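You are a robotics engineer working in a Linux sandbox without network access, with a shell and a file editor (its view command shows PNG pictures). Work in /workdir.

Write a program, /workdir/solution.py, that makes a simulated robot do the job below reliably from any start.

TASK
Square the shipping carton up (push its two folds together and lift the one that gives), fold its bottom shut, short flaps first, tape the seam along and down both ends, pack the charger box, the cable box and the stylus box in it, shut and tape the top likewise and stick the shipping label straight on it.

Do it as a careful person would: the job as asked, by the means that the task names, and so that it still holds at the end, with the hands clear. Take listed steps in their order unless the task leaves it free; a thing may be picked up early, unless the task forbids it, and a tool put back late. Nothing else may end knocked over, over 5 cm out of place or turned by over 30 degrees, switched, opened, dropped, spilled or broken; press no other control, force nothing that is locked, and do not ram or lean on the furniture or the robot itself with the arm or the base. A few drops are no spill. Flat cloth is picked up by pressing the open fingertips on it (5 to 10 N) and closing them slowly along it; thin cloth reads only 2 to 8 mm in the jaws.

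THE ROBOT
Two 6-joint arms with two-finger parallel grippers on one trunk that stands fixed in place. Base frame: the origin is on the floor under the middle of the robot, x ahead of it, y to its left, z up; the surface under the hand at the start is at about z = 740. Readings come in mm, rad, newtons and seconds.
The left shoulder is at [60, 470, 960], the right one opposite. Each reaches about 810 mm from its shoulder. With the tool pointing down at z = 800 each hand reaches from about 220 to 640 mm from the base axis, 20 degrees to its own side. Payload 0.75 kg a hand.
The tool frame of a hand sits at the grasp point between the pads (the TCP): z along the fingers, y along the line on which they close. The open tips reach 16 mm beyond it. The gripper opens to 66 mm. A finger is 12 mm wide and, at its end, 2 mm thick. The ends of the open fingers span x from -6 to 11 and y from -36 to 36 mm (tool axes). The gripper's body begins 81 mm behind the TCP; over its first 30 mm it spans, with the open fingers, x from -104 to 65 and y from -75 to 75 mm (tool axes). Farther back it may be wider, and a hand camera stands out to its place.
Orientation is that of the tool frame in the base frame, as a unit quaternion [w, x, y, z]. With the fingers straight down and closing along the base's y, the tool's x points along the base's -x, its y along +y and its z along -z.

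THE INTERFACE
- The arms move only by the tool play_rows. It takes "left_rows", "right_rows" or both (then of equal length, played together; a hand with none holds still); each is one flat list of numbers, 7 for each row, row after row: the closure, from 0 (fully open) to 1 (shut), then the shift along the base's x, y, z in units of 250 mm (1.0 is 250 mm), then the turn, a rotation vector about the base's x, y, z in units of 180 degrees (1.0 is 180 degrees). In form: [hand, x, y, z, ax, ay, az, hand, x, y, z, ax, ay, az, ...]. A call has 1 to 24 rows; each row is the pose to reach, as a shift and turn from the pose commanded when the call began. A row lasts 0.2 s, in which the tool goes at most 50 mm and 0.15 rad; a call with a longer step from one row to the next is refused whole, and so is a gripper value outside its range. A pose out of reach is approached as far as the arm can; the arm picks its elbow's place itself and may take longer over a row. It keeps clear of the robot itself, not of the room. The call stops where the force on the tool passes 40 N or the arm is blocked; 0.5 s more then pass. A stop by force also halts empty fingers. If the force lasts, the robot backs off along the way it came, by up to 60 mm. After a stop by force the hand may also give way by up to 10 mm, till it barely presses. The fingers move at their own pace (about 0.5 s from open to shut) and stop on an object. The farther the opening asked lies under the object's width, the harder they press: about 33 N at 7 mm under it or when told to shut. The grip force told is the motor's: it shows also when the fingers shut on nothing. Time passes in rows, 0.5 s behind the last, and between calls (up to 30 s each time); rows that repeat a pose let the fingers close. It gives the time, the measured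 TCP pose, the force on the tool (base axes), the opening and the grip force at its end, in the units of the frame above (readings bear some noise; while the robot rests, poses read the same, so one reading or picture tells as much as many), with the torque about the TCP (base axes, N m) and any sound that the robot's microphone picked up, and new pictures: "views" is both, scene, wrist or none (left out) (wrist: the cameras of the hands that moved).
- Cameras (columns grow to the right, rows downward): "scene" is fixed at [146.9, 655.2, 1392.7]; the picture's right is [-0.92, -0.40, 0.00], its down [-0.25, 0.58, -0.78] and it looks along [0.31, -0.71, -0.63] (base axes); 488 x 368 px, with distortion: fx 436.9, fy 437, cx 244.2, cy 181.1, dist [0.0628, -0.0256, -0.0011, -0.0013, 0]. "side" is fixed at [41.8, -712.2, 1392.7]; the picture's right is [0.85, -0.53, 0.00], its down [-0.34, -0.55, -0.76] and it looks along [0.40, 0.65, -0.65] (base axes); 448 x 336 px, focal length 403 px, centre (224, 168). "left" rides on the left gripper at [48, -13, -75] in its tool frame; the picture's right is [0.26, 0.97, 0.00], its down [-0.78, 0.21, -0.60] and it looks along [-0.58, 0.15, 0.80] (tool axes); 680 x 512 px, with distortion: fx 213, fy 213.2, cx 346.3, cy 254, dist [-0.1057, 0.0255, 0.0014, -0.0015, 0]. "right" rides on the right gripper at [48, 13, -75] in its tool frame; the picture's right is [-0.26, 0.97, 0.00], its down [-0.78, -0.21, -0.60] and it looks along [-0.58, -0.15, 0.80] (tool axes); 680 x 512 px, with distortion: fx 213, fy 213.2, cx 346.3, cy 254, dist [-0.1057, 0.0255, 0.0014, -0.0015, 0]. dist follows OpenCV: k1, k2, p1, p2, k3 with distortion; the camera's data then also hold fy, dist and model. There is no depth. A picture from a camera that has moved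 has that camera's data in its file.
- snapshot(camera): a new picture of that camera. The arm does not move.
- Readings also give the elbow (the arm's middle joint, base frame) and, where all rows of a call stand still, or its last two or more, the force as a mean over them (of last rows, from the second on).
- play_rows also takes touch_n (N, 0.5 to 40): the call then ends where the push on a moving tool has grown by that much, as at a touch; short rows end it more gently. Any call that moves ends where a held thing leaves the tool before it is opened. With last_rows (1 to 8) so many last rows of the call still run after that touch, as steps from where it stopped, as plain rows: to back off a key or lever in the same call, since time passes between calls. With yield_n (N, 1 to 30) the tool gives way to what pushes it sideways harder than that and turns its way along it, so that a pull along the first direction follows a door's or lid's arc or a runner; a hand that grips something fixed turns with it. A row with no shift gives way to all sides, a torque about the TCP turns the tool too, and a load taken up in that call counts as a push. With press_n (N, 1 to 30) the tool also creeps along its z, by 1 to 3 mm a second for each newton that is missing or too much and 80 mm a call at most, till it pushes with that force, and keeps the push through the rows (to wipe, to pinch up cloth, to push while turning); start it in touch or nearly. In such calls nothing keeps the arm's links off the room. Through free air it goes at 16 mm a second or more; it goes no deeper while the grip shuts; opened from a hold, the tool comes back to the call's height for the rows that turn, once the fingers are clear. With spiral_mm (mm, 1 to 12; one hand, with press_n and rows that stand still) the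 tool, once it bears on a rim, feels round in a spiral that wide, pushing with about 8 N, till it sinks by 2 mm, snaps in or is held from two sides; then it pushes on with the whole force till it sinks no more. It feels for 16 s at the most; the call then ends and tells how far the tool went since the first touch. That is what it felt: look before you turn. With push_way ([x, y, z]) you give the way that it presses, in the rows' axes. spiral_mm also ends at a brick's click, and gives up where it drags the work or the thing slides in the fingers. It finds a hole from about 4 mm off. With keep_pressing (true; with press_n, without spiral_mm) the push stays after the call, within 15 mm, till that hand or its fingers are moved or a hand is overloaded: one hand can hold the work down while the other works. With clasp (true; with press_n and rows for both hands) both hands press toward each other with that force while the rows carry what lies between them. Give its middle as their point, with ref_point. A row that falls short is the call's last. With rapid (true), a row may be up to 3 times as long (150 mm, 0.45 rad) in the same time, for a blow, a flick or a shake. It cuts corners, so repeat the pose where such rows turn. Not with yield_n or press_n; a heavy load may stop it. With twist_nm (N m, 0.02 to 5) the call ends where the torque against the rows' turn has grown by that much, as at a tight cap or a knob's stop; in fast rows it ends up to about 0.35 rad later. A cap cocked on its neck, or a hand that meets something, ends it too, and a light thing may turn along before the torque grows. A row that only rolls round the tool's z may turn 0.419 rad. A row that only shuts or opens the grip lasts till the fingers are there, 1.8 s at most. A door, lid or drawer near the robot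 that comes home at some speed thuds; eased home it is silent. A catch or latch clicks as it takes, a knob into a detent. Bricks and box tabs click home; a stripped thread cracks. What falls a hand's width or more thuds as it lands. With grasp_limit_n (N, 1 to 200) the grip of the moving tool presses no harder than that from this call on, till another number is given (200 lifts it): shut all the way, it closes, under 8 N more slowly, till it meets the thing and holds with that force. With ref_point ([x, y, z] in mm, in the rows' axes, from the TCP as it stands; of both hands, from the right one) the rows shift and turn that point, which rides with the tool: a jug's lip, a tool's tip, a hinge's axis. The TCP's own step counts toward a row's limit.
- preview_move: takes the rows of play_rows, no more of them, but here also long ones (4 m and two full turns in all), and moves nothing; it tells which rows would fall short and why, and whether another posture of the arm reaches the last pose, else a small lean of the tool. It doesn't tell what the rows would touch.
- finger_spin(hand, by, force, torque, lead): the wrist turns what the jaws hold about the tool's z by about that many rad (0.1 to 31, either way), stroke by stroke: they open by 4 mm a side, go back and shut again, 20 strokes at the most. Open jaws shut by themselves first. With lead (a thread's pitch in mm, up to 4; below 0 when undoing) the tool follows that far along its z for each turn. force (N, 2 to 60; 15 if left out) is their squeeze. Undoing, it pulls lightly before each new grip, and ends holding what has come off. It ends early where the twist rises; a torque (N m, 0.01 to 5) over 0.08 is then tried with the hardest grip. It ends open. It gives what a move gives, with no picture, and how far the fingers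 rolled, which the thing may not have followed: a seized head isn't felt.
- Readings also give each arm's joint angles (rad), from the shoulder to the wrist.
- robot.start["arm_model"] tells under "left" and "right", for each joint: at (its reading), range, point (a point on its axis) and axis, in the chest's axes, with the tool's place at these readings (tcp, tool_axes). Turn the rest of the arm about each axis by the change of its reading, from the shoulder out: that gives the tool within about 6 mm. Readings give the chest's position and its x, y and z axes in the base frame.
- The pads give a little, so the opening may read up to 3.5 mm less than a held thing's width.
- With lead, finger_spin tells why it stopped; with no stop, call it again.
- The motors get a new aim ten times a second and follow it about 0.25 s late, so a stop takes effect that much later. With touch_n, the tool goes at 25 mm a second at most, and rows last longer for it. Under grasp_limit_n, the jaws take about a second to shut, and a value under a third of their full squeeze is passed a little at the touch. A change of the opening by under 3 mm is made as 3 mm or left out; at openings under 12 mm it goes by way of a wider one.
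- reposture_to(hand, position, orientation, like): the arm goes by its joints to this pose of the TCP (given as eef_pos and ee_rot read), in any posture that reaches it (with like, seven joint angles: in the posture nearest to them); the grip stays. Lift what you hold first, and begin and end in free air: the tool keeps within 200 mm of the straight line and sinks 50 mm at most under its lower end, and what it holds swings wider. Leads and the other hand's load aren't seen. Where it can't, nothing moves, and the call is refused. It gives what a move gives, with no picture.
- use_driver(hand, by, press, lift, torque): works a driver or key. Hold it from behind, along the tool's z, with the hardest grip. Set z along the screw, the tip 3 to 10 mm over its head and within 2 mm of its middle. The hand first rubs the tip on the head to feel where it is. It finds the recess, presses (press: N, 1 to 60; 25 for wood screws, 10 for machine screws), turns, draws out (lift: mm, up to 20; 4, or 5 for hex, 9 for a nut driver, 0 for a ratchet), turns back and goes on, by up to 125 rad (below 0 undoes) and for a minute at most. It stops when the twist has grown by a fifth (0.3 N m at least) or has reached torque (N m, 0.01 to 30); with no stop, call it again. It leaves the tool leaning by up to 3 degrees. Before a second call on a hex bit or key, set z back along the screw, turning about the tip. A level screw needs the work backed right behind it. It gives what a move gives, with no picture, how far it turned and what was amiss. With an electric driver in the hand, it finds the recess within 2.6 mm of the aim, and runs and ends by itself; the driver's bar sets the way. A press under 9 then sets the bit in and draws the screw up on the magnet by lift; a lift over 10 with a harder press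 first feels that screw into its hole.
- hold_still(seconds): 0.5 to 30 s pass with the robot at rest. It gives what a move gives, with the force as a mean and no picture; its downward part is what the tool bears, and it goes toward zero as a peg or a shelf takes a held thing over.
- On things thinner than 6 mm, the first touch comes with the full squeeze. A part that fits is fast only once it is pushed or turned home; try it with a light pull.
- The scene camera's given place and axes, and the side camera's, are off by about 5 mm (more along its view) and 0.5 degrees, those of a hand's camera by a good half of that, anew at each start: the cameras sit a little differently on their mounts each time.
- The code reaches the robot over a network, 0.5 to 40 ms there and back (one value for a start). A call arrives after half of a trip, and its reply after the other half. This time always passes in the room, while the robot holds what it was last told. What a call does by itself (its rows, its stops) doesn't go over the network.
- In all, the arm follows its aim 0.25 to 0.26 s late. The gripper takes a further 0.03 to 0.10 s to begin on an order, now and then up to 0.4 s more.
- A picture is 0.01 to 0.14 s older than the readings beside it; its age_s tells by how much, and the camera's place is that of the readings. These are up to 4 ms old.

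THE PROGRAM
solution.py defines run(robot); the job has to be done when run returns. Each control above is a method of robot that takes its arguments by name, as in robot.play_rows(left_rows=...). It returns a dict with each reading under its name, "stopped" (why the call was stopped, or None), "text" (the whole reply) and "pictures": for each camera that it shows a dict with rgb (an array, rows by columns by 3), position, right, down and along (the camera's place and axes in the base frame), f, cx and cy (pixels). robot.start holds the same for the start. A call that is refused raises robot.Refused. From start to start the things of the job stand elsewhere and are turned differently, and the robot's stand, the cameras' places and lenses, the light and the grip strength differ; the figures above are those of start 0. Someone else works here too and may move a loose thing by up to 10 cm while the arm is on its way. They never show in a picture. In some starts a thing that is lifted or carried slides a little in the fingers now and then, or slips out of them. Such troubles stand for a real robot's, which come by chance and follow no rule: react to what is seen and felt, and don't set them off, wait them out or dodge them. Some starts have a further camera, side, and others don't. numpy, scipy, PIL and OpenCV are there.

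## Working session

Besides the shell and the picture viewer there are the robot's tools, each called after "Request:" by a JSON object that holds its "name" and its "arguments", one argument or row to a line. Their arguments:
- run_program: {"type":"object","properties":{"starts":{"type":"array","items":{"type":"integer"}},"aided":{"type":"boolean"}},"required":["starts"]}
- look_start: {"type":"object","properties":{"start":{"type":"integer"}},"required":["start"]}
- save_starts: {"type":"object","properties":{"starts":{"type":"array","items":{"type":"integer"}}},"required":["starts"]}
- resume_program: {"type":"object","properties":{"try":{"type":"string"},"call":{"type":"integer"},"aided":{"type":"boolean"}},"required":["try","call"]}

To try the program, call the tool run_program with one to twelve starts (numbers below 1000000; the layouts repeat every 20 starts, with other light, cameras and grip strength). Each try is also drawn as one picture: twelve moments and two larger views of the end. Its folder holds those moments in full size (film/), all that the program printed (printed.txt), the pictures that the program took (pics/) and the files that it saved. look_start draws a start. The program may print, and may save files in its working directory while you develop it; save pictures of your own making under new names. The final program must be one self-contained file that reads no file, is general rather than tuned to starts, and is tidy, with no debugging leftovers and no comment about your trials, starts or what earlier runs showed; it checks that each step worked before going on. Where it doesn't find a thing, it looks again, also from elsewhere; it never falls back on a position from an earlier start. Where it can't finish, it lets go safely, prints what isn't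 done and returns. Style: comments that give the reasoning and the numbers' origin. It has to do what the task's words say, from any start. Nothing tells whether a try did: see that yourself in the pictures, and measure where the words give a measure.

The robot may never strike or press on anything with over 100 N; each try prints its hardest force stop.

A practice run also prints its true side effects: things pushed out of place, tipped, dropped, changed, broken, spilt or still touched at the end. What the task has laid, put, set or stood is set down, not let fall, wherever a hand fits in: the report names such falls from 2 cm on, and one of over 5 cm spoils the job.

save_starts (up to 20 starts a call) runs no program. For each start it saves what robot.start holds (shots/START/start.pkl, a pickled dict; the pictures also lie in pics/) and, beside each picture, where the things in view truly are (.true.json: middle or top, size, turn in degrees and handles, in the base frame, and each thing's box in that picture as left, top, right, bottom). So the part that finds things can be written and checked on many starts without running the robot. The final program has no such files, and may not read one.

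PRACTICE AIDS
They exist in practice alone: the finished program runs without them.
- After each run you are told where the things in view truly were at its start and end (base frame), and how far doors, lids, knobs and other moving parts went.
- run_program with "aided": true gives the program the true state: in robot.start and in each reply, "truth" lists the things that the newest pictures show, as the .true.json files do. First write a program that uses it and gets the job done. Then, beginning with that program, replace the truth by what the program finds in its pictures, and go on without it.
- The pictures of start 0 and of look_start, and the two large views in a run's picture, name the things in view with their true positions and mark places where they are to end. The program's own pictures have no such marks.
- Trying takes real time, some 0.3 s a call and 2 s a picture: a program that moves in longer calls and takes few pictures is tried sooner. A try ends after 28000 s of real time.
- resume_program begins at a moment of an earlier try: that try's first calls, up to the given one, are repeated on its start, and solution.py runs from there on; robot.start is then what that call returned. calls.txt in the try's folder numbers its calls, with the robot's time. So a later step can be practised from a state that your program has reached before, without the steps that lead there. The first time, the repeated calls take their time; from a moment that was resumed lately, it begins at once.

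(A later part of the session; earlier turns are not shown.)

```bash
cd /workdir && cat src/58_sight.py src/55_see_carton.py src/56_see_held.py mock.py
```

```text
# ------------------------------------------------------------------- looking

def survey_views(rig, attempt=0):
    """Views of the whole table; each further attempt takes them from other places."""
    views = []
    for hand, spots in (("right", ((330, -270, 80), (620, -250, 55), (420, -590, 80))),
                        ("left", ((300, 40, 88), (520, 40, 65), (380, 300, 85)))):
        park(rig, HANDS[hand == "left"])
        for x, y, dip in spots:
            target = vec(x + (0, 40, -40)[attempt], y + (0, 90, -90)[attempt], TABLE)
            gaze(rig, hand, target, (0, 20 * SIDE[hand]), (dip,), 340 if dip > 60 else 420, (0, 180))
            views.append(look(rig, hand))
    park(rig, "left")
    return views + [look(rig, name) for name in rig.fixed]


def seek(job, name, spot, views=None):
    """Look over the table, again and again, till spot finds its thing in the views."""
    if not (views and spot(views)) and not any(spot(survey_views(job.rig, attempt)) for attempt in range(3)):
        raise Failed("the %s is not found" % name)


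def table_top(job):
    return job.front, job.front + 600, -900, job.left_edge - 15


def survey(job):
    rig = job.rig
    # Till the things are found, the arms keep above the low ones and away from the leaflet at the back.
    rig.things["unknown"] = [block(shift(400, 0, TABLE), (1000, 2000, 180)), block(shift(780, -200, TABLE), (500, 1200, 540))]
    flat, views = calibrate(rig)
    job.lay_flat(flat)
    views += survey_views(rig)
    shade(job, views)
    find_table(job, views)
    seek(job, "leaflet", lambda v: spot_leaflet(job, v), views)
    seek(job, "label", lambda v: spot_label(job, v, table_top(job)), views)
    seek(job, "tape gun", lambda v: spot_gun(job, v, table_top(job)), views)
    for box in job.boxes.values():
        seek(job, box.name, lambda v: spot_box(job, v, table_top(job), box, [box.size]), views)
    del rig.things["unknown"]


def sight_box(job, hand, box):
    """Is the box still under this hand? If so, its place is known more exactly."""
    return spot_box(job, [look(job.rig, hand)], around(box.frame, 110), box, [box.size])


def find_box(job, box):
    """A box that has fallen may lie on any face, and also in the carton."""
    if job.carton and job.carton.turned and shows_inside(job, box):
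        return job.put_inside(box)
    length, width, height = BOXES[box.name]
    sizes = [(length, width, height), (length, height, width)] + [(width, height, length)] * (length < 100)
    seek(job, box.name, lambda views: spot_box(job, views, table_top(job), box, sizes))


def sight_flat(job):
    rig = job.rig
    park(rig, "left")
    for reach, dip in ((130, 80), (250, 70), (250, 88)):
        gaze(rig, "right", job.flat[:3, 3], (0, 20), (dip,), 330, (0, 180))
        views = look_round(rig)
        shade(job, views, "carton")
        region = around(job.flat, reach)
        flat = find_flat(views[1], region[:2], region[2:], yaw_of(job.flat) + vec(-45, 46))
        flat, share = fit_lying(views, CARD, flat, lambda eye: flat_outline()[:10], (10, 6, 3))
        print('   flat share %.2f' % share)
        if share > 0.5:
            return job.lay_flat(flat)
    raise Failed("the flat carton is not found")


def carton_views(job, hands, distance=350):
    """Views from all cameras; these hands first turn theirs to the carton."""
    middle = at(job.carton.frame, (0, 0, 25))
    for hand in hands:
        gaze(job.rig, hand, middle, np.array((65, 80)) * SIDE[hand], (45,), distance)
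    views = look_round(job.rig)
    shade(job, views, "carton", "flaps", "worked flaps")
    return views


def sight_carton(job, hands=HANDS):
    """A true fit explains 60 to 85 % of the visible edges, one that is a centimetre off about half."""
    for distance, least in ((350, 0.58), (400, 0.45)):
        views = carton_views(job, hands, distance)
        carton, share = measure_carton(views, job.carton, False)
        if share < 0.68:
            carton, share = surest([(carton, share)] + [measure_carton(views, guess, True) for guess in [job.carton] + job.doubts])
        print('   carton share %.2f' % share)
        if share > least:
            job.doubts = []
            job.set_carton(carton)
            return views
    raise Failed("the carton is not found")


def shows_inside(job, box):
    """Does the box's colour show in the carton, on a third of its narrow side at least?"""
    gaze(job.rig, "right", job.carton.frame[:3, 3], (0, 30), (80, 88), 230, (0, 180, 90, -90))
    view = look(job.rig, "right")
    x, y = np.meshgrid(np.arange(-70, 71, CELL), np.arange(-105, 106, CELL))
    points = at(job.carton.frame, np.dstack([x, y, np.full(x.shape, 30 - RIM[LEFT])]))
    pixels = view.project(points)
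    area = CELL ** 2 * (view.sees(pixels) & (view.like(BOX_COLOURS[box.name], pixels) > 0.5)).sum()
    print('   inside', box.name, area)
    return area > BOXES[box.name][0] * BOXES[box.name][2] / 3


def sight_gun(job):
    if not spot_gun(job, [look(job.rig, "right")], around(job.gun, 200)):
        seek(job, "tape gun", lambda views: spot_gun(job, views, table_top(job)))


def sight_hold(job):
    view, tool = look(job.rig, "right"), job.rig.arms["right"].tool
    view.free[:] = 1
    gun, share = surest(fit_hold(view, swung(tool @ job.hold, vec(0, 0, 0, 0, lean, 0))) for lean in (0, -20, 20))
    print('   hold share %.2f' % share)
    if share < 0.4:
        raise Failed("the tape gun is not in the hand")
    set_hold(job, inv(tool) @ gun)


def sight_label(job, move=True):
    if move:
        gaze(job.rig, "left", job.label[:3, 3], (-20, -50), (65,), 170, (0, 180, 90, -90))
    if not spot_label(job, [look(job.rig, "left")], around(job.label, 170)):
        seek(job, "label", lambda views: spot_label(job, views, table_top(job)))


def sight_held_label(job):
    gaze(job.rig, "right", at(job.carton.frame, (LABEL_PLACE, -20, TOP + 70)), (90,), (60, 70), 170, (0, 180))
    look_round(job.rig)


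# ------------------------------------------------------ seeing the carton
# Card differs little from the wood, so the carton is found by its edges alone.

def exposed(view, points, blocks):
    """Which points on the carton's edges its own panels do not hide."""
    sight = points - view.camera[:3, 3]
    return first_hit(view.camera[:3, 3], sight, blocks) > np.linalg.norm(sight, axis=1) - 6


def search_place(views, carton, reach, turns, step):
    """The carton shifted and turned to where its edges find most support."""
    spots = np.dstack(np.meshgrid(*[np.arange(-reach, reach + 1, step)] * 2, 0)[:3]).reshape(-1, 1, 3)
    best = (-np.inf, None)
    for yaw in turns:
        turned = carton.changed(yaw=yaw)
        points, tangents = edge_points(turned.edges(), 4)
        scores = 0
        for view in views:
            shown = exposed(view, points, turned.blocks())
            scores = scores + view.support(spots + points[shown], tangents[shown]).sum(1)
        best = max(best, (scores.max(), turned.changed(*spots[scores.argmax(), 0, :2])), key=lambda b: b[0])
    return best[1]


def search_flaps(views, carton):
    """Set each upper flap to the angle with most support; one that no camera sees stays as it is thought to be."""
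    for side in (FAR, NEAR, LEFT, RIGHT):
        if side % 2 and carton.flaps[UPPER_FLAPS, [FAR, NEAR]].min() > 35:
            break
        angles = np.arange(-80, 111 if side % 2 else 91, 2.5)
        points, tangents = edge_points([edge for a in angles for edge in carton.flap_edges(side, angle=a)], 6)
        # The other flaps' angles are in doubt too, so only the long ones count as hiding the short ones.
        blocks = carton.blocks()[:4] + (carton.blocks()[4:8:2] if side % 2 else [])
        scores = sum(view.support(points, tangents) * exposed(view, points, blocks) for view in views)
        scores = scores.reshape(len(angles), -1).sum(1) - np.minimum(np.abs(angles - carton.flaps[UPPER_FLAPS, side]) / 10, 3)
        carton.flaps[UPPER_FLAPS, side] = angles[scores.argmax()]


def fit_carton(views, carton, reaches):
    @functools.cache
    def model(d):
        changed = carton.changed(*d)
        return edge_points(changed.edges(), 7), changed.blocks()

    def outline(d, view):
        (points, tangents), blocks = model(tuple(d))
        return points, tangents, exposed(view, points, blocks)

    d, share = fit_edges(views, [view.tones for view in views], outline, np.zeros(8), (8, 8, 5, 6, 8, 8, 8, 8), reaches, False)
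    return carton.changed(*d), share


def measure_carton(views, guess, wide):
    """The carton as the views show it, from a guess at it; and the share of its edges that were found."""
    reach, turns = (120, range(-44, 45, 4)) if wide else (36, range(-12, 13, 3))
    carton = search_place(views, guess, reach, turns, 6)
    for reaches in ((6, 4), (4, 3)):
        if not carton.taped:
            search_flaps(views, carton)
        carton, share = fit_carton(views, carton, reaches)
    return carton, share


def tape_gaps(job, views):
    """Where no view shows tape: mm along the seam from its middle, going on down the end walls."""
    along = np.arange(-155, 156, 10)
    points = at(job.carton.frame, np.c_[0 * along, np.clip(along, -END - 2, END + 2), TOP + 1 - np.maximum(np.abs(along) - END, 0)])
    taped = [view.sees(pixels, points) & exposed(view, points, job.carton.blocks()) & (view.like("orange", pixels) > 0.5)
             for view in views for pixels in [view.project(points)]]
    return along[~np.any(taped, 0)]


# ------------------------------------------------- seeing what a hand holds
# What the right hand's camera shows of the gun: the handle, and the end and sides of the plate under the roll.

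GRIP = [(-48, -28, -12), (-100, -28, -12), (-152, -28, -12), (-152, -7, -12), (-100, -7, -12), (-48, -7, -12)]
PLATE = [(-9, -34, -29), (-39, -31, -29), (-39, 23, -29), (-9, 23.4, -29)]


def swung(gun, d):
    """The gun shifted in its own axes and turned by degrees about the grip."""
    return gun @ pose(HANDLE + d[:3], rot_of(np.radians(d[3:]))) @ pose(-HANDLE)


def fit_hold(view, gun):
    """The held gun's pose: it can swing about the fingertips, slide between them, and has some play.
    Its red handle gives that roughly, all edges exactly."""
    handle, d = list(zip(GRIP, GRIP[1:])), np.zeros(6)
    for image, edges, reaches in (
            (view.tones @ np.float32(REDDER), handle + [((-39, -9, -25), (-39, -26, -25))], (15, 12, 8, 5, 3)),
            (view.rgb / 100, handle + [((-39, -29, -25), (-39, 21, -25)), *zip(PLATE, PLATE[1:])], (4, 4, 3, 2, 1, 0.7))):
        points, tangents = edge_points(edges, 10)

        def outline(d, _):
            return at(swung(gun, d), points), tangents @ swung(gun, d)[:3, :3].T, np.ones(len(points), bool)

        d, share = fit_edges([view], [image], outline, d, (12, 3, 8, 3, 20, 8), reaches, image.ndim == 2, 0.5 * (image.ndim == 2))
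    return swung(gun, d), share
"offline kinematic dry run: python3 mock.py [layouts]"
import glob,pickle,json,sys,time,io,contextlib,traceback
src=''.join(open(f).read() for f in sorted(glob.glob('/workdir/src/*.py')))
src=src.replace('if before < 360:','if False:').replace('if free and 3.5 < before - apart() < 14:','if True:').replace('arm.width < 12','False')
open('/tmp/mocksrc.py','w').write(src); exec(compile(src,'/tmp/mocksrc.py','exec'))
np.set_printoptions(precision=1,suppress=True,linewidth=200)
def things(s): return pickle.load(open('/workdir/layouts.pkl','rb'))[s]
class Bot:
    n=0
    def hold_still(s,**k): pass
def send(self,commands,rest=0,**o):
    self.robot.n+=1
    for h in commands:
        a=self.arms[h]; a.joints=a.q; a.reading=forward(h,a.q); a.width=a.opening
        r=self.room(h,a.q,('carton','flaps','worked flaps','table','gun','label','feeder',*BOXES))
        if r<WORST[0]: B=a.balls(a.q)[:-2]; WORST[:]=r,h,['%s:%d'%(f.name,f.lineno) for f in traceback.extract_stack() if f.name[0]!='<'][:-4][-3:]+[n for n,b in self.things.items() if b and abs(clearance(B,b)-r)<.01]
    self.reply={'stopped':None,'heard':'rip snap'}; return True
def reposture(self,h,q):
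    a=self.arms[h]; a.joints=a.q=q; a.reading=forward(h,q); return True
Rig.send=send; Rig.reposture=reposture; Rig.settle=lambda *a,**k:None
WORST=[99]
nop=lambda *a,**k:None
st=cs=watch_gun=watch_label=look_round=look=record=sight_gun=sight_held_label=nop
def tp(T,n): t=T[n]; return flat_pose(t['centre'][0],t['centre'][1],t['yaw'],t['centre'][2])
def sight_box(*a): return True
shade=nop
def sight_flat(job): park(job.rig,'left'); gaze(job.rig,'right',job.flat[:3,3],(0,20),(80,),330,(0,180))
def sight_carton(job,hands=HANDS): carton_views(job,hands)
def tape_gaps(job,v): return [] if job.carton.flaps[0,0]==90 else [-50]*9
def sight_hold(job):
    l=LEAN-8*job.upright+DL; set_hold(job,inv(raised(np.eye(4),90,l))@turn(EY,90,(150,0,-29)))
def sight_label(job,move=True):
    if move: gaze(job.rig,'left',job.label[:3,3],(-20,-50),(65,),170,(0,180,90,-90))
DL=0
EDGES=[(249,444),(189,348),(198,396),(288,390),(198,396),(243,387),(291,300),(198,300),(186,393),(177,342),(249,348),(174,396),(243,339),(200,350),(192,495),(177,345),(294,300),(294,291),(291,396),(189,393)]
def setup(s):
    T=things(s); R=Bot(); R.start=pickle.load(open(f'/workdir/shots/{s}/start.pkl','rb')); g=Rig(R); job=Job(g)
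    F=tp(T,'shipping carton')@turn(EZ,90)@shift(0,-74,0); F[2,3]=TABLE; job.lay_flat(F)
    for b in job.boxes.values(): job.put(b,tp(T,b.name))
    job.put_gun(tp(T,'red tape gun')@shift(0,2,0)); job.put_label(tp(T,'shipping label')@turn(EZ,90))
    F=tp(T,'leaflet'); F[2,3]=TABLE; job.put_leaflet(F)
    job.front,job.left_edge=EDGES[s]
    for h in HANDS: park(g,h)
    return job
if __name__=='__main__':
  for s in map(int,sys.argv[1:]) if sys.argv[1:] else range(20):
    out=io.StringIO(); t=time.time(); msg='ok'; name='setup'; W=[]
    with contextlib.redirect_stdout(out):
        try:
            job=setup(s)
            for name,f in STEPS[1:]:
                WORST[:]=[99]; print('==',name); f(job)
                if WORST[0]<8: W.append('%s %.0f %s %s'%(name,*WORST))
        except Exception as e: msg='%s: %r in %s'%(name,e,[f.name for f in traceback.extract_tb(e.__traceback__)][1:]); traceback.print_exc(file=sys.stdout)
    open('/tmp/mock%d.txt'%s,'w').write(out.getvalue())
    print(s,'%.0fs'%(time.time()-t),msg,W,flush=True)
```

```bash
cd /workdir && cat src/30_view.py src/40_calibrate.py src/50_see.py; cat ed.py oo
```

```text
# ------------------------------------------------------------------- pictures

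# Lightness, blueness and greenness, measured in the cameras' pictures: of the wood, and counted from that
# the middle and the spread of the other colours.
WOOD = vec(4.55, -0.53, 0)
COLOURS = {name: np.float32(numbers) for name, numbers in {
    "brown": ((0.05, 0, 0.02), (0.3, 0.13, 0.06)), "white": ((0.8, 0.48, 0), (0.22, 0.16, 0.07)),
    "black": ((-0.4, 0.52, 0), (0.35, 0.17, 0.07)), "blue": ((0.1, 1.3, 0), (0.4, 0.28, 0.12)),
    "red": ((-0.1, -0.45, -0.36), (0.35, 0.22, 0.12)), "orange": ((0, -0.5, 0.1), (0.35, 0.17, 0.09))}.items()}


class View:
    """A picture with its camera's lens and pose (x right, y down, z along)."""

    def __init__(self, picture):
        self.rgb = np.asarray(picture["rgb"], np.float32)
        self.prepare()
        self.focal = vec(picture["f"], picture.get("fy", picture["f"]))
        self.centre = vec(picture["cx"], picture["cy"])
        self.dist = np.asarray(picture.get("dist", np.zeros(5)), float)
        u, _, v = np.linalg.svd(np.column_stack([picture["right"], picture["down"], picture["along"]]))
        self.camera = pose(picture["position"], u @ v)
        self.free = np.ones(self.rgb.shape[:2], np.uint8)

    def prepare(self):
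        # Differences of logarithms depend neither on the brightness nor on the colour cast.
        self.log = np.log(cv2.GaussianBlur(self.rgb, (0, 0), 0.8) + 6)
        height, width = self.rgb.shape[:2]
        self.coarse = np.dstack(np.meshgrid(np.arange(1.5, width, 4), np.arange(1.5, height, 4)))
        self.depth = np.full(self.coarse.shape[:2], 1e4, np.float32)

    def tones(self):
        """Lightness, blueness and greenness of each pixel, counted from those of the table's wood."""
        tones = self.log @ np.float32([[1 / 3, -1, -0.5], [1 / 3, 0, 1], [1 / 3, 1, -0.5]])
        x, y, _ = self.on_plane(self.coarse, TABLE).T
        some = self.sample(tones, self.coarse).reshape(-1, 3)
        wood = (np.abs(some[:, 1:] - WOOD[1:]) < (0.22, 0.1)).all(1) & (np.hypot(x - 450, y + 200) < 600)
        return tones - np.float32(np.median(some[wood], 0) if wood.sum() > 200 else WOOD)

    def likeness(self):
        """For each colour how much each pixel looks like it, from 0 to 255."""
        odds = {name: np.exp(-0.5 * (((self.tones - middle) / spread) ** 2 @ np.ones(3, np.float32)).clip(0, 60))
                for name, (middle, spread) in COLOURS.items()}
        total = sum(odds.values()) + 1e-4
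        return {name: np.uint8(255 * odds[name] / total) for name in odds}

    def grain(self):
        """How clearly an edge runs through each pixel, and which way: cosine and sine of twice its normal's angle."""
        gx, gy = (cv2.Sobel(self.tones[..., :2], cv2.CV_32F, *d) / 8 for d in ((1, 0), (0, 1)))
        strength = (gx * gx + gy * gy).sum(2) + 0.025 ** 2
        return cv2.GaussianBlur(np.dstack([(gx * gx - gy * gy).sum(2) / strength, 2 * (gx * gy).sum(2) / strength]), (0, 0), 1.5)

    def support(self, points, tangents):
        """How much the picture speaks for an edge at each point, or against it; 0 where it is not seen."""
        pixels, normals = self.across(points, tangents)
        (c, s), (x, y) = np.moveaxis(self.sample(self.grain, pixels), -1, 0), np.moveaxis(normals, -1, 0)
        return (c * (x * x - y * y) + s * 2 * x * y - 0.25) * self.sees(pixels, points)

    def like(self, colour, pixels):
        return self.sample(self.likeness[colour], pixels) / 255

    def project(self, points, camera=None):
        """Pixels of points; far off the picture for those behind the lens or outside its field."""
        camera = self.camera if camera is None else camera
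        c = (points - camera[:3, 3]) @ camera[:3, :3]
        depth = np.maximum(c[..., 2], 1.0)
        x, y = c[..., 0] / depth, c[..., 1] / depth
        r2 = x * x + y * y
        k1, k2, p1, p2 = self.dist[:4]
        scale = 1 + k1 * r2 + k2 * r2 * r2
        pixels = np.stack([x * scale + 2 * p1 * x * y + p2 * (r2 + 2 * x * x),
                           y * scale + p1 * (r2 + 2 * y * y) + 2 * p2 * x * y], -1) * self.focal + self.centre
        pixels[(c[..., 2] <= 1) | (r2 > (6 if k2 > 0 else 1))] = -1000
        return pixels

    def rays(self, pixels):
        """Directions in the base frame that the pixels look along."""
        lens = np.array([[self.focal[0], 0, self.centre[0]], [0, self.focal[1], self.centre[1]], [0, 0, 1]])
        plain = cv2.undistortPointsIter(np.asarray(pixels, float).reshape(-1, 1, 2), lens, self.dist, None, None,
                                        (cv2.TERM_CRITERIA_COUNT, 30, 0))[:, 0]
        return np.c_[plain, np.ones(len(plain))] @ self.camera[:3, :3].T

    def on_plane(self, pixels, height):
        rays = self.rays(pixels)
        eye = self.camera[:3, 3]
        return eye + rays * ((height - eye[2]) / np.minimum(rays[:, 2], -1e-3))[:, None]

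    def sample(self, image, pixels, border=0):
        flat = np.asarray(pixels, np.float32).reshape(-1, 2)
        padded = np.r_[flat, np.zeros((-len(flat) % 1024, 2), np.float32)].reshape(-1, 1024, 2)
        out = cv2.remap(image, padded, None, cv2.INTER_LINEAR, borderValue=border)
        return out.reshape((-1,) + image.shape[2:])[:len(flat)].reshape(pixels.shape[:-1] + image.shape[2:])

    def sees(self, pixels, points=None):
        """Which pixels show neither arm; and, given their points, nothing else in front of these."""
        free = self.sample(self.free * 255, pixels) == 255
        if points is None:
            return free
        return free & (self.sample(self.depth, (pixels - 1.5) / 4, 1e4) > np.linalg.norm(points - self.camera[:3, 3], axis=-1))

    def hide(self, balls):
        """Mark what lies behind these balls as not seen."""
        height, width = self.free.shape
        hidden = behind(self.camera[:3, 3], self.rays(self.coarse), balls).reshape(self.depth.shape)
        self.free[np.kron(hidden, np.ones((4, 4)))[:height, :width] > 0] = 0

    def shade(self, blocks):
        """Note how far the sight goes before it meets one of these blocks."""
        depth = first_hit(self.camera[:3, 3], self.rays(self.coarse), blocks)
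        self.depth = cv2.erode(depth.reshape(self.depth.shape).astype(np.float32), np.ones((3, 3)))

    def across(self, points, tangents, camera=None):
        """Pixels of points on edges, and the edges' normals there: outward where a face lies to the left."""
        pixels = self.project(points, camera)
        along = self.project(points + tangents, camera) - pixels
        along /= np.linalg.norm(along, axis=-1, keepdims=True) + 1e-9
        return pixels, np.stack([-along[..., 1], along[..., 0]], -1)

    def edges(self, image, points, tangents, reach, camera=None, signed=True, least=0.05):
        """The strongest step of the image within reach (pixels) across each edge point."""
        pixels, normals = self.across(points, tangents, camera)
        s = np.arange(-reach - 1.5, reach + 1.6, 0.5)
        grid = pixels[:, None] + normals[:, None] * s[:, None]
        sideways = normals[:, None, ::-1] * (1.5, -1.5)
        profile = sum(self.sample(image, grid + k * sideways) for k in (-1, 0, 1)) / 3
        step, s = profile[:, :-4] - profile[:, 4:], s[2:-2]
        step = step if signed else np.linalg.norm(step.reshape(step.shape[:2] + (-1,)), axis=2)
        peaks = (step[:, 1:-1] >= step[:, :-2]) & (step[:, 1:-1] > step[:, 2:])
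        # Very strong steps count little more than clear ones, so that the nearer of two wins.
        k = 1 + np.argmax((np.minimum(step, 0.3 + 0.2 * step) * np.exp(-0.5 * (s / reach) ** 2))[:, 1:-1] * peaks, 1)
        a, b, c = (step[np.arange(len(k)), k + d] for d in (-1, 0, 1))
        found = s[k] + 0.5 * np.clip((a - c) / (2 * (a - 2 * b + c) - 1e-9), -0.5, 0.5)
        seen = self.sees(grid, points[:, None]).all(1)
        return pixels + normals * found[:, None], normals, seen & (b > least) & (b >= np.maximum(a, c)), seen


def behind(eye, rays, balls):
    """Which rays from the eye meet one of the balls (those round the eye itself apart)."""
    centres = balls[:, :3] - eye
    distance = np.linalg.norm(centres, axis=1)
    cos = np.sqrt(1 - np.minimum(balls[:, 3] / distance, 1) ** 2)
    outside = distance > balls[:, 3] + 5
    rays = rays / np.linalg.norm(rays, axis=1, keepdims=True)
    return (rays @ (centres / distance[:, None]).T > cos)[:, outside].any(1)


def first_hit(eye, rays, blocks):
    """How far each ray goes from the eye till it meets a block."""
    rays, depth = rays / np.linalg.norm(rays, axis=1, keepdims=True), np.full(len(rays), 1e4)
    for frame, half in blocks:
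        faces = (np.array([-half, half]) - at(frame, eye))[:, None] / (rays @ frame[:3, :3].T + 1e-12)
        enter, leave = faces.min(0).max(1), faces.max(0).min(1)
        depth = np.where((0 < enter) & (enter < leave), np.minimum(depth, enter), depth)
    return depth


def edge_points(segments, count):
    """Points spread over the segments, and the segments' directions at them."""
    segments = np.asarray(segments, float)
    s = np.linspace(0.07, 0.93, count)[:, None]
    points = segments[:, None, 0] * (1 - s) + segments[:, None, 1] * s
    along = segments[:, 1] - segments[:, 0]
    return points.reshape(-1, 3), np.repeat(along / np.linalg.norm(along, axis=1, keepdims=True), count, 0)


def placed_camera(view, arm, error=None):
    """The true pose of a hand's camera when it took the view."""
    error = arm.error if error is None else error
    told = inv(forward(arm.hand, view.joints)) @ view.told
    return arm.true(view.joints, error) @ nudged(told, error[9:])


def look(rig, name):
    view = View(rig.robot.snapshot(camera=name)["pictures"][name])
    view.name, view.told = name, view.camera
    if name in HANDS:
        view.joints = rig.arms[name].joints
        view.camera = placed_camera(view, rig.arms[name])
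    else:
        view.camera = rig.fixed[name]
    view.hide(np.vstack([a.balls(a.joints, a.width) for a in rig.arms.values()]))
    return view


def look_round(rig):
    return [look(rig, name) for name in (*HANDS, *rig.fixed)]


def gaze(rig, hand, target, headings, dips, distance, rolls=(90, -90)):
    """Point the hand so that the target shows between its camera's edge and its fingers."""
    runs = [[tipped(target, *way, (40, 0, distance))] for way in itertools.product(headings, dips, rolls)]
    _, q, room = rig.best(hand, runs, enough=40)
    if room > 15:
        rig.travel(hand, q)


def viewpoints(rig, hand, target, distances, tilts, count=400):
    """Joint angles, found by chance, at which the hand points at the target from free air."""
    arm, random, found = rig.arms[hand], np.random.default_rng(1), []
    for _ in range(count):
        z = (turn(EZ, random.uniform(0, 360)) @ turn(EX, random.uniform(*tilts)))[:3, :3] @ -EZ
        tool = aim(target - z * random.uniform(*distances), z, random.normal(size=3))
        for flip in (False, True):
            q = arm.solve(tool, flip)
            if slack(q) > 0.2 and abs(q[3]) < 1.5 and abs(q[5]) < 2.2 and abs(q[4]) > 0.25 and rig.room(hand, q) > 30:
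                found.append(q)
    return found


# ---------------------------------------------------------------- calibration
# The flat carton is the pattern. Its frame: origin on the table under its middle, x toward the top
# flaps, y toward the left fold. It is 370 x 254 mm; the long flaps reach to 127, the short to 123.

def flat_outline():
    """The flat carton's upper edges, the card to their left; the first ten make the outline."""
    def top(x, y):
        return x, y, 12.5 if y < 35 else 11.5 - 0.03 * (y - 38)
    outline = [(127, -182, 127, 32), (123, 38, 123, 182), (53, -182, 127, -182), (123, 182, 53, 182)]
    slots = [(127, 32, 53, 32), (53, 38, 123, 38)]
    folds = [(-48, -185, 48, -185), (48, 185, -48, 185)]

    def mirrored(lines):
        return lines + [(-c, d, -a, b) for a, b, c, d in lines]
    return [(top(a, b), top(c, d)) for a, b, c, d in mirrored(outline) + folds + mirrored(slots)]


def card_image(view):
    """Card is brighter than the wood, and yellower."""
    return 2 * view.log[..., 1] - view.log[..., 0]


def slopes(view, image, blur):
    smooth = cv2.GaussianBlur(image, (0, 0), blur)
    return np.dstack([cv2.Sobel(smooth, cv2.CV_32F, *d) / 8 * view.free for d in ((1, 0), (0, 1))])


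def find_flat(view, x=(230, 600), y=(-480, -60), yaw=(-40, 50)):
    """The flat carton's pose that fits the view best, roughly."""
    slope = slopes(view, card_image(view), 3.5)
    points, tangents = edge_points(flat_outline()[:10], 5)
    spots = np.dstack(np.meshgrid(np.arange(*x, 8), np.arange(*y, 8), TABLE)[:3]).reshape(-1, 1, 3)
    best = (-np.inf, None)
    for angle in np.arange(*yaw, 3):
        turned = turn(EZ, angle)
        pixels, normals = view.across(spots + at(turned, points), at(turned, tangents))
        score = np.clip(-(view.sample(slope, pixels) * normals).sum(2), -0.01, 0.025).sum(1)
        best = max(best, (score.max(), pose(spots[score.argmax(), 0]) @ turned), key=lambda b: b[0])
    return best[1]


def locate_camera(view, flat, degrees, mm=30):
    """The camera's pose over the flat carton and its covariance; None if the edges do not fit."""
    points, tangents = edge_points(flat_outline(), 14)
    points, tangents = at(flat, points), tangents @ flat[:3, :3].T
    image = card_image(view)
    slope = slopes(view, image, 2.5)

    def score(d):
        pixels, normals = view.across(points[:140:2], tangents[:140:2], nudged(view.camera, d))
        return np.clip(-(view.sample(slope, pixels) * normals).sum(1), 0, 0.03).sum()

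    steps = np.radians(np.arange(-degrees, degrees + 0.1, 1.5))
    d = max((vec(0, 0, 0, *w) for w in itertools.product(steps, repeat=3)), key=score)
    for reach in (12, 10, 7, 5, 3, 2.5):
        pixels, normals, good, seen = view.edges(image, points, tangents, reach, nudged(view.camera, d))
        good[140:] &= reach <= 5
        if good.sum() < 40:
            return None

        def misfit(d):
            return np.r_[((view.project(points, nudged(view.camera, d)) - pixels) * normals).sum(1)[good], d[:3] / mm]

        fit = optimize.least_squares(misfit, d, loss="soft_l1", f_scale=reach / 6, x_scale=[1] * 3 + [0.005] * 3)
        d = fit.x
    if (np.abs(fit.fun) < 0.7).sum() < 0.65 * seen.sum():
        return None
    return inv(flat) @ nudged(view.camera, d), np.linalg.inv(fit.jac.T @ fit.jac)


# How large each error may be, from the task sheet: joints (rad), foot, camera place (mm) and axes.
ERROR_SIZE = np.r_[np.radians([0.5, 0.5, 0.5, 3, 3, 3]), 4, 4, 4, 2.5, 2.5, 2.5, np.radians([0.3] * 3)]


def adjust(rig, sightings, flat):
    """Fit the arms' errors and the carton's pose to the sightings; gives that pose and their misfits."""
    noise = np.diag(np.r_[[0.7] * 3, [0.002] * 3] ** 2)
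    weights = [np.linalg.inv(np.linalg.cholesky(spread + noise)) for _, _, spread in sightings]

    def misfit(x):
        errors = dict(zip(HANDS, x[3:].reshape(2, -1) * ERROR_SIZE))
        return np.concatenate([weight @ offset(placed_camera(view, rig.arms[view.name], errors[view.name]),
                                               flat_pose(*x[:3]) @ seen)
                               for (view, seen, _), weight in zip(sightings, weights)] + [x[3:]])

    start = np.concatenate([flat[:2, 3], [yaw_of(flat)]] + [rig.arms[hand].error / ERROR_SIZE for hand in HANDS])
    fit = optimize.least_squares(misfit, start, loss="soft_l1", f_scale=2.5)
    for hand, error in zip(HANDS, fit.x[3:].reshape(2, -1) * ERROR_SIZE):
        rig.arms[hand].error = error
    return flat_pose(*fit.x[:3]), np.linalg.norm(fit.fun[:6 * len(sightings)].reshape(-1, 6), axis=1)


def park(rig, hand):
    """High up on the hand's own side, out of the other's way."""
    rig.travel(hand, vec(0.35, -0.35, 1.75, 0, 1.65, 0.35))


def calibrate(rig):
    """Look at the flat carton from many postures. Gives its pose and the views."""
    views, sightings, flat = [], [], None
    rig.travel("right", aim((330, -270, 1090), (0.1, 0, -1), EY))
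    park(rig, "left")
    for hand in ("right", "left"):
        arm = rig.arms[hand]
        if flat is None:
            flat = find_flat(look(rig, hand))
        choice = viewpoints(rig, hand, flat[:3, 3], (220, 420), (0, 60), 1500)
        visited, count = [], 0
        while count < 7 and len(visited) < 14 and choice:
            # Postures that differ most tell the joints' errors apart best.
            q = max(choice, key=lambda q: min((np.linalg.norm((q - v) * (2, 2, 2, 1, 1, 0.5)) for v in visited),
                                              default=-np.abs(q - arm.q).sum()))
            visited.append(q)
            rig.travel(hand, q)
            views.append(look(rig, hand))
            sighting = locate_camera(views[-1], flat, 3 if count >= 2 else 9)
            if sighting is not None:
                count += 1
                sightings.append((views[-1],) + sighting)
                flat, misfits = adjust(rig, sightings, flat)
        park(rig, hand)
    print(len(views), np.round(misfits, 1))
    for name in rig.fixed:
        views.append(look(rig, name))
        sighting = locate_camera(views[-1], flat, 1.5, 1.5)
        print('   fixed',name,None if sighting is None else offset(rig.fixed[name],flat @ sighting[0])*(1,1,1,57,57,57))
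        if sighting is not None:
            views[-1].camera = rig.fixed[name] = flat @ sighting[0]
    for view in views[:-len(rig.fixed)]:
        view.camera = placed_camera(view, rig.arms[view.name])
    return flat, views


# ---------------------------------------------------------- finding the things

CELL = 3.0                                  # mm to a pixel of the plan views
# Mixtures of the tones that show the things' edges.
WHITER, BLUER, REDDER, CARD = (0.7, 0.5, 0), (0, 1, 0), (0, 0, -1.5), (1, 0.5, 1.67)
WHOLE_TABLE = (100, 960, -900, 620)


def plan_view(views, colour, height, region):
    """How much each place at this height has the colour, from -1 to 1, by all views; 0 where none sees it."""
    x, y = np.meshgrid(np.arange(*region[:2], CELL), np.arange(*region[2:], CELL))
    points = np.dstack([x, y, np.full(x.shape, TABLE + height)])
    total, weights = 0, 1e-5
    for view in views:
        pixels, sight = view.project(points), view.camera[:3, 3] - points
        # Near and steep views count most.
        weight = view.sees(pixels, points) * np.maximum(sight[..., 2], 0) / (sight ** 2).sum(2)
        total, weights = total + weight * (2 * view.like(colour, pixels) - 1), weights + weight
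    return np.float32(total / weights)


def oblong(length, width, x0=0, y0=0):
    """A shape tells how far each point lies outside it."""
    return lambda x, y: np.maximum(np.abs(x - x0) - length / 2, np.abs(y - y0) - width / 2)


def match(views, colour, height, region, shape, size, yaws, ground=None):
    """The poses at which a shape of this colour, with a rim of another colour or of the ground's, fits best."""
    plan = plan_view(views, colour, height, region)
    rest = plan_view(views, ground, height, region) if ground else -plan
    x, y = np.meshgrid(*[CELL * np.arange(-(size // CELL), size // CELL + 1)] * 2)
    scores = []
    for yaw in np.radians(yaws):
        out = shape(np.cos(yaw) * x + np.sin(yaw) * y, np.cos(yaw) * y - np.sin(yaw) * x)
        scores.append(sum(cv2.filter2D(image, -1, np.float32(part / part.sum() / 2), borderType=cv2.BORDER_CONSTANT)
                          for image, part in ((plan, out < 0), (rest, (out > 0) & (out < 15)))))
    best, which = np.max(scores, 0), np.argmax(scores, 0)
    peaks = np.argwhere((best == ndimage.maximum_filter(best, 25)) & (best > max(best.max() - 0.25, 0.1)))
    return [flat_pose(region[0] + CELL * i, region[2] + CELL * j, yaws[which[j, i]], TABLE + height)
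            for j, i in sorted(peaks, key=lambda p: -best[tuple(p)])[:3]]


def surest(fits):
    """Of (thing, share) pairs the one with the greatest share."""
    return max(fits, key=lambda fit: fit[1], default=(None, 0))


def fit_edges(views, images, outline, start, spread, reaches, signed=True, noise=0.7):
    """Fit a model's numbers to the edges in the views. outline(numbers, view) gives points and tangents, and spread
    how far off each number may be. Gives the numbers, and the share of the visible edges that they explain."""
    numbers = start = np.asarray(start, float)
    steps = np.diag(np.asarray(spread, float))
    for reach in reaches:
        slopes_, misfits, scales, count = [np.zeros((0, len(start)))], [np.zeros(0)], [np.zeros(0)], 0
        for view, image in zip(views, images):
            points, tangents, shown = outline(numbers, view)
            if not shown.any():
                continue
            points, tangents = points[shown], tangents[shown]
            # Reach and misfit are in mm at the thing, since the cameras' own errors are.
            size = np.median(np.linalg.norm(points - view.camera[:3, 3], axis=1)) / view.focal[0]
            pixels, normals, good, seen = view.edges(image, points, tangents, max(reach / size, 2), signed=signed)
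            here, weight = view.project(points), size / (noise + 0.5 * size)
            there = np.array([view.project(outline(numbers + 0.01 * step, view)[0][shown]) for step in steps])
            slopes_.append(weight * ((there - here) * normals).sum(2).T[good] / 0.01)
            misfits.append(weight * ((pixels - here) * normals).sum(1)[good])
            scales.append(np.full(good.sum(), max(0.4 * reach * weight / size, 1)))
            count += seen.sum()
        slope, misfit, prior = np.vstack(slopes_), np.concatenate(misfits), (start - numbers) / spread
        d = np.zeros(len(start))
        for _ in range(8):
            weighted = slope.T / (1 + ((misfit - slope @ d) / np.concatenate(scales)) ** 2)
            d = np.linalg.solve(weighted @ slope + 4 * np.eye(len(d)), weighted @ misfit + 4 * prior)
        numbers = numbers + d * spread
    return numbers, (np.abs(misfit - slope @ d) < 1.5).sum() / (count + 5)


def fit_lying(views, tone, frame, edges, reaches=(8, 5, 3)):
    """Fit the place and turn of a thing on the table. edges(eye) gives its outline as seen from there, in its frame."""
    outlines = {view: edge_points(edges(at(inv(frame), view.camera[:3, 3])), 8) for view in views}

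    def placed(d):
        return frame @ flat_pose(*d, 0)

    def outline(d, view):
        points, tangents = outlines[view]
        return at(placed(d), points), tangents @ placed(d)[:3, :3].T, np.ones(len(points), bool)

    d, share = fit_edges(views, [view.tones @ np.float32(tone) for view in views], outline, (0, 0, 0), (8, 8, 6), reaches)
    return placed(d), share


def loop(corners):
    return list(zip(corners, np.roll(corners, -1, 0)))


def silhouette(size, eye):
    """The edges round a box at the origin as seen from the eye, the box to their left."""
    edges = set()
    for k, s in itertools.product(range(3), (-1, 1)):
        if s * eye[k] > size[k] / 2:
            face = [tuple(np.roll((s, u, s * v), k)) for u, v in ((1, 1), (-1, 1), (-1, -1), (1, -1))]
            edges |= set(zip(face, face[1:] + face[:1]))
    return [np.multiply(edge, size) / 2 for edge in sorted(edges) if edge[::-1] not in edges]


def around(frame, reach):
    return frame[0, 3] - reach, frame[0, 3] + reach, frame[1, 3] - reach, frame[1, 3] + reach


def shade(job, views, *ignore):
    for view in views:
        view.shade(job.rig.blocks(("table", "unknown") + ignore))


def find_table(job, views):
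    """The table's front and left edges: up to them the wood outweighs all else."""
    x0, _, y0, _ = WHOLE_TABLE
    wood = plan_view(views, "brown", 0, WHOLE_TABLE) - 0.1

    def cells(start, a, b):
        return slice(int((a - start) / CELL), int((b - start) / CELL))

    job.front = 450 - CELL * np.argmax(np.cumsum(wood[cells(y0, -600, 200), cells(x0, x0, 450)].mean(0)[::-1]))
    job.left_edge = CELL * np.argmax(np.cumsum(wood[cells(y0, 0, 620), cells(x0, job.front, job.front + 450)].mean(1)))


def spot_leaflet(job, views):
    """Its white face rises from the wood along a 420 mm line, and leans back by 20 degrees."""
    face = [(0, -210, 0), (96, -210, 265), (96, 210, 265), (0, 210, 0)]
    feet = match(views, "white", 0, (job.front + 250, 960, -700, 300),
                 lambda x, y: oblong(24, 420, 12)(x, y) + 99 * (x > 24), 240, range(-40, 41, 2))
    for foot in feet[:1]:
        job.put_leaflet(fit_lying(views, WHITER, foot, lambda eye: loop(face), (15, 8, 4))[0] @ shift(96, 0, 0) @ turn(EZ, 90))
    return bool(feet)


def label_edges(eye):
    return loop([(u * LABEL[0] / 2, v * LABEL[1] / 2, 0) for u, v in ((1, 1), (-1, 1), (-1, -1), (1, -1))])


def spot_label(job, views, region):
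    """A white oblong on the feeder, which is 75 mm high, dark, and lies under all of it but one end."""
    shade(job, views, "label", "feeder")
    label, share = surest(fit_lying(views, WHITER, frame, label_edges)
                          for frame in match(views, "white", 75, region, oblong(*LABEL), 90, range(-90, 90, 4)))
    print('   label share %.2f' % share)
    if share < 0.35:
        return False
    dark = plan_view(views, "black", 75, around(label, 120))
    ends = [at(label, [(s * 70, y, 0) for y in range(-45, 46, 10)])[:, :2] - label[:2, 3] for s in (1, -1)]
    ahead, back = (dark[tuple(((end + 120) / CELL).astype(int).T[::-1])].mean() for end in ends)
    job.put_label(label @ turn(EZ, 180 * (back > ahead)))
    return True


def spot_gun(job, views, region):
    """The lying gun, by its red parts: the handle and the hub."""
    middle = vec(-90.5, -17.5, 0)
    hub = loop([(38 + 37 * np.cos(a), 10 + 37 * np.sin(a), 26) for a in np.radians(range(0, 360, 20))])

    def shape(x, y):
        return np.minimum(oblong(125, 23, *middle[:2])(x, y), np.hypot(x - 38, y - 10) - 37)

    def edges(eye):
        return [edge + middle for edge in silhouette((125, 21, 28), eye - middle)] + hub

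    shade(job, views, "gun")
    gun, share = surest(fit_lying(views, REDDER, moved(frame, -19 * EZ), edges)
                        for frame in match(views, "red", 48, region, shape, 170, range(0, 360, 4)))
    print('   gun share %.2f' % share)
    if share > 0.35:
        job.put_gun(gun)
    return share > 0.35


BOX_COLOURS = {"stylus box": "black", "cable box": "blue", "charger box": "white"}


def spot_box(job, views, region, box, sizes):
    """The box on the table in this region, lying in one of the ways that the sizes tell."""
    def fits(size):
        for frame in match(views, BOX_COLOURS[box.name], size[2], region, oblong(*size[:2]), size[0] / 2 + 24,
                           range(0, 180, 4), "brown"):
            frame, share = fit_lying(views, BLUER, moved(frame, -size[2] / 2 * EZ), lambda eye: silhouette(size, eye))
            yield (frame, size), share

    shade(job, views, box.name)
    found, share = surest(fit for size in sizes for fit in fits(size))
    print('   %s share %.2f' % (box.name, share))
    if share < 0.25:
        return False
    frame, box.size = found
    job.put(box, frame if box.frame is None or frame[:3, 0] @ box.frame[:3, 0] > 0 else frame @ turn(EZ, 180))
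    return True
def sub(p,*pairs):
    s=open('/workdir/'+p).read()
    for a,b in zip(pairs[::2],pairs[1::2]):
        assert s.count(a)==1,(p,a,s.count(a)); s=s.replace(a,b)
    open('/workdir/'+p,'w').write(s)
def cut(p,a,b,new):
    s=open('/workdir/'+p).read(); i=s.index(a); j=s.index(b,i) if b else len(s); open('/workdir/'+p,'w').write(s[:i]+new+s[j:])
#!/bin/bash
# oo [RUN] : condensed log
cd /workdir; D=${1:-$(ls -d runs/* | tail -1)}; echo $D; grep -v "share\|approach\|'steer'\|sight_hold\|~~~\|\^\^\^" $D/out.txt | cut -c1-220
```

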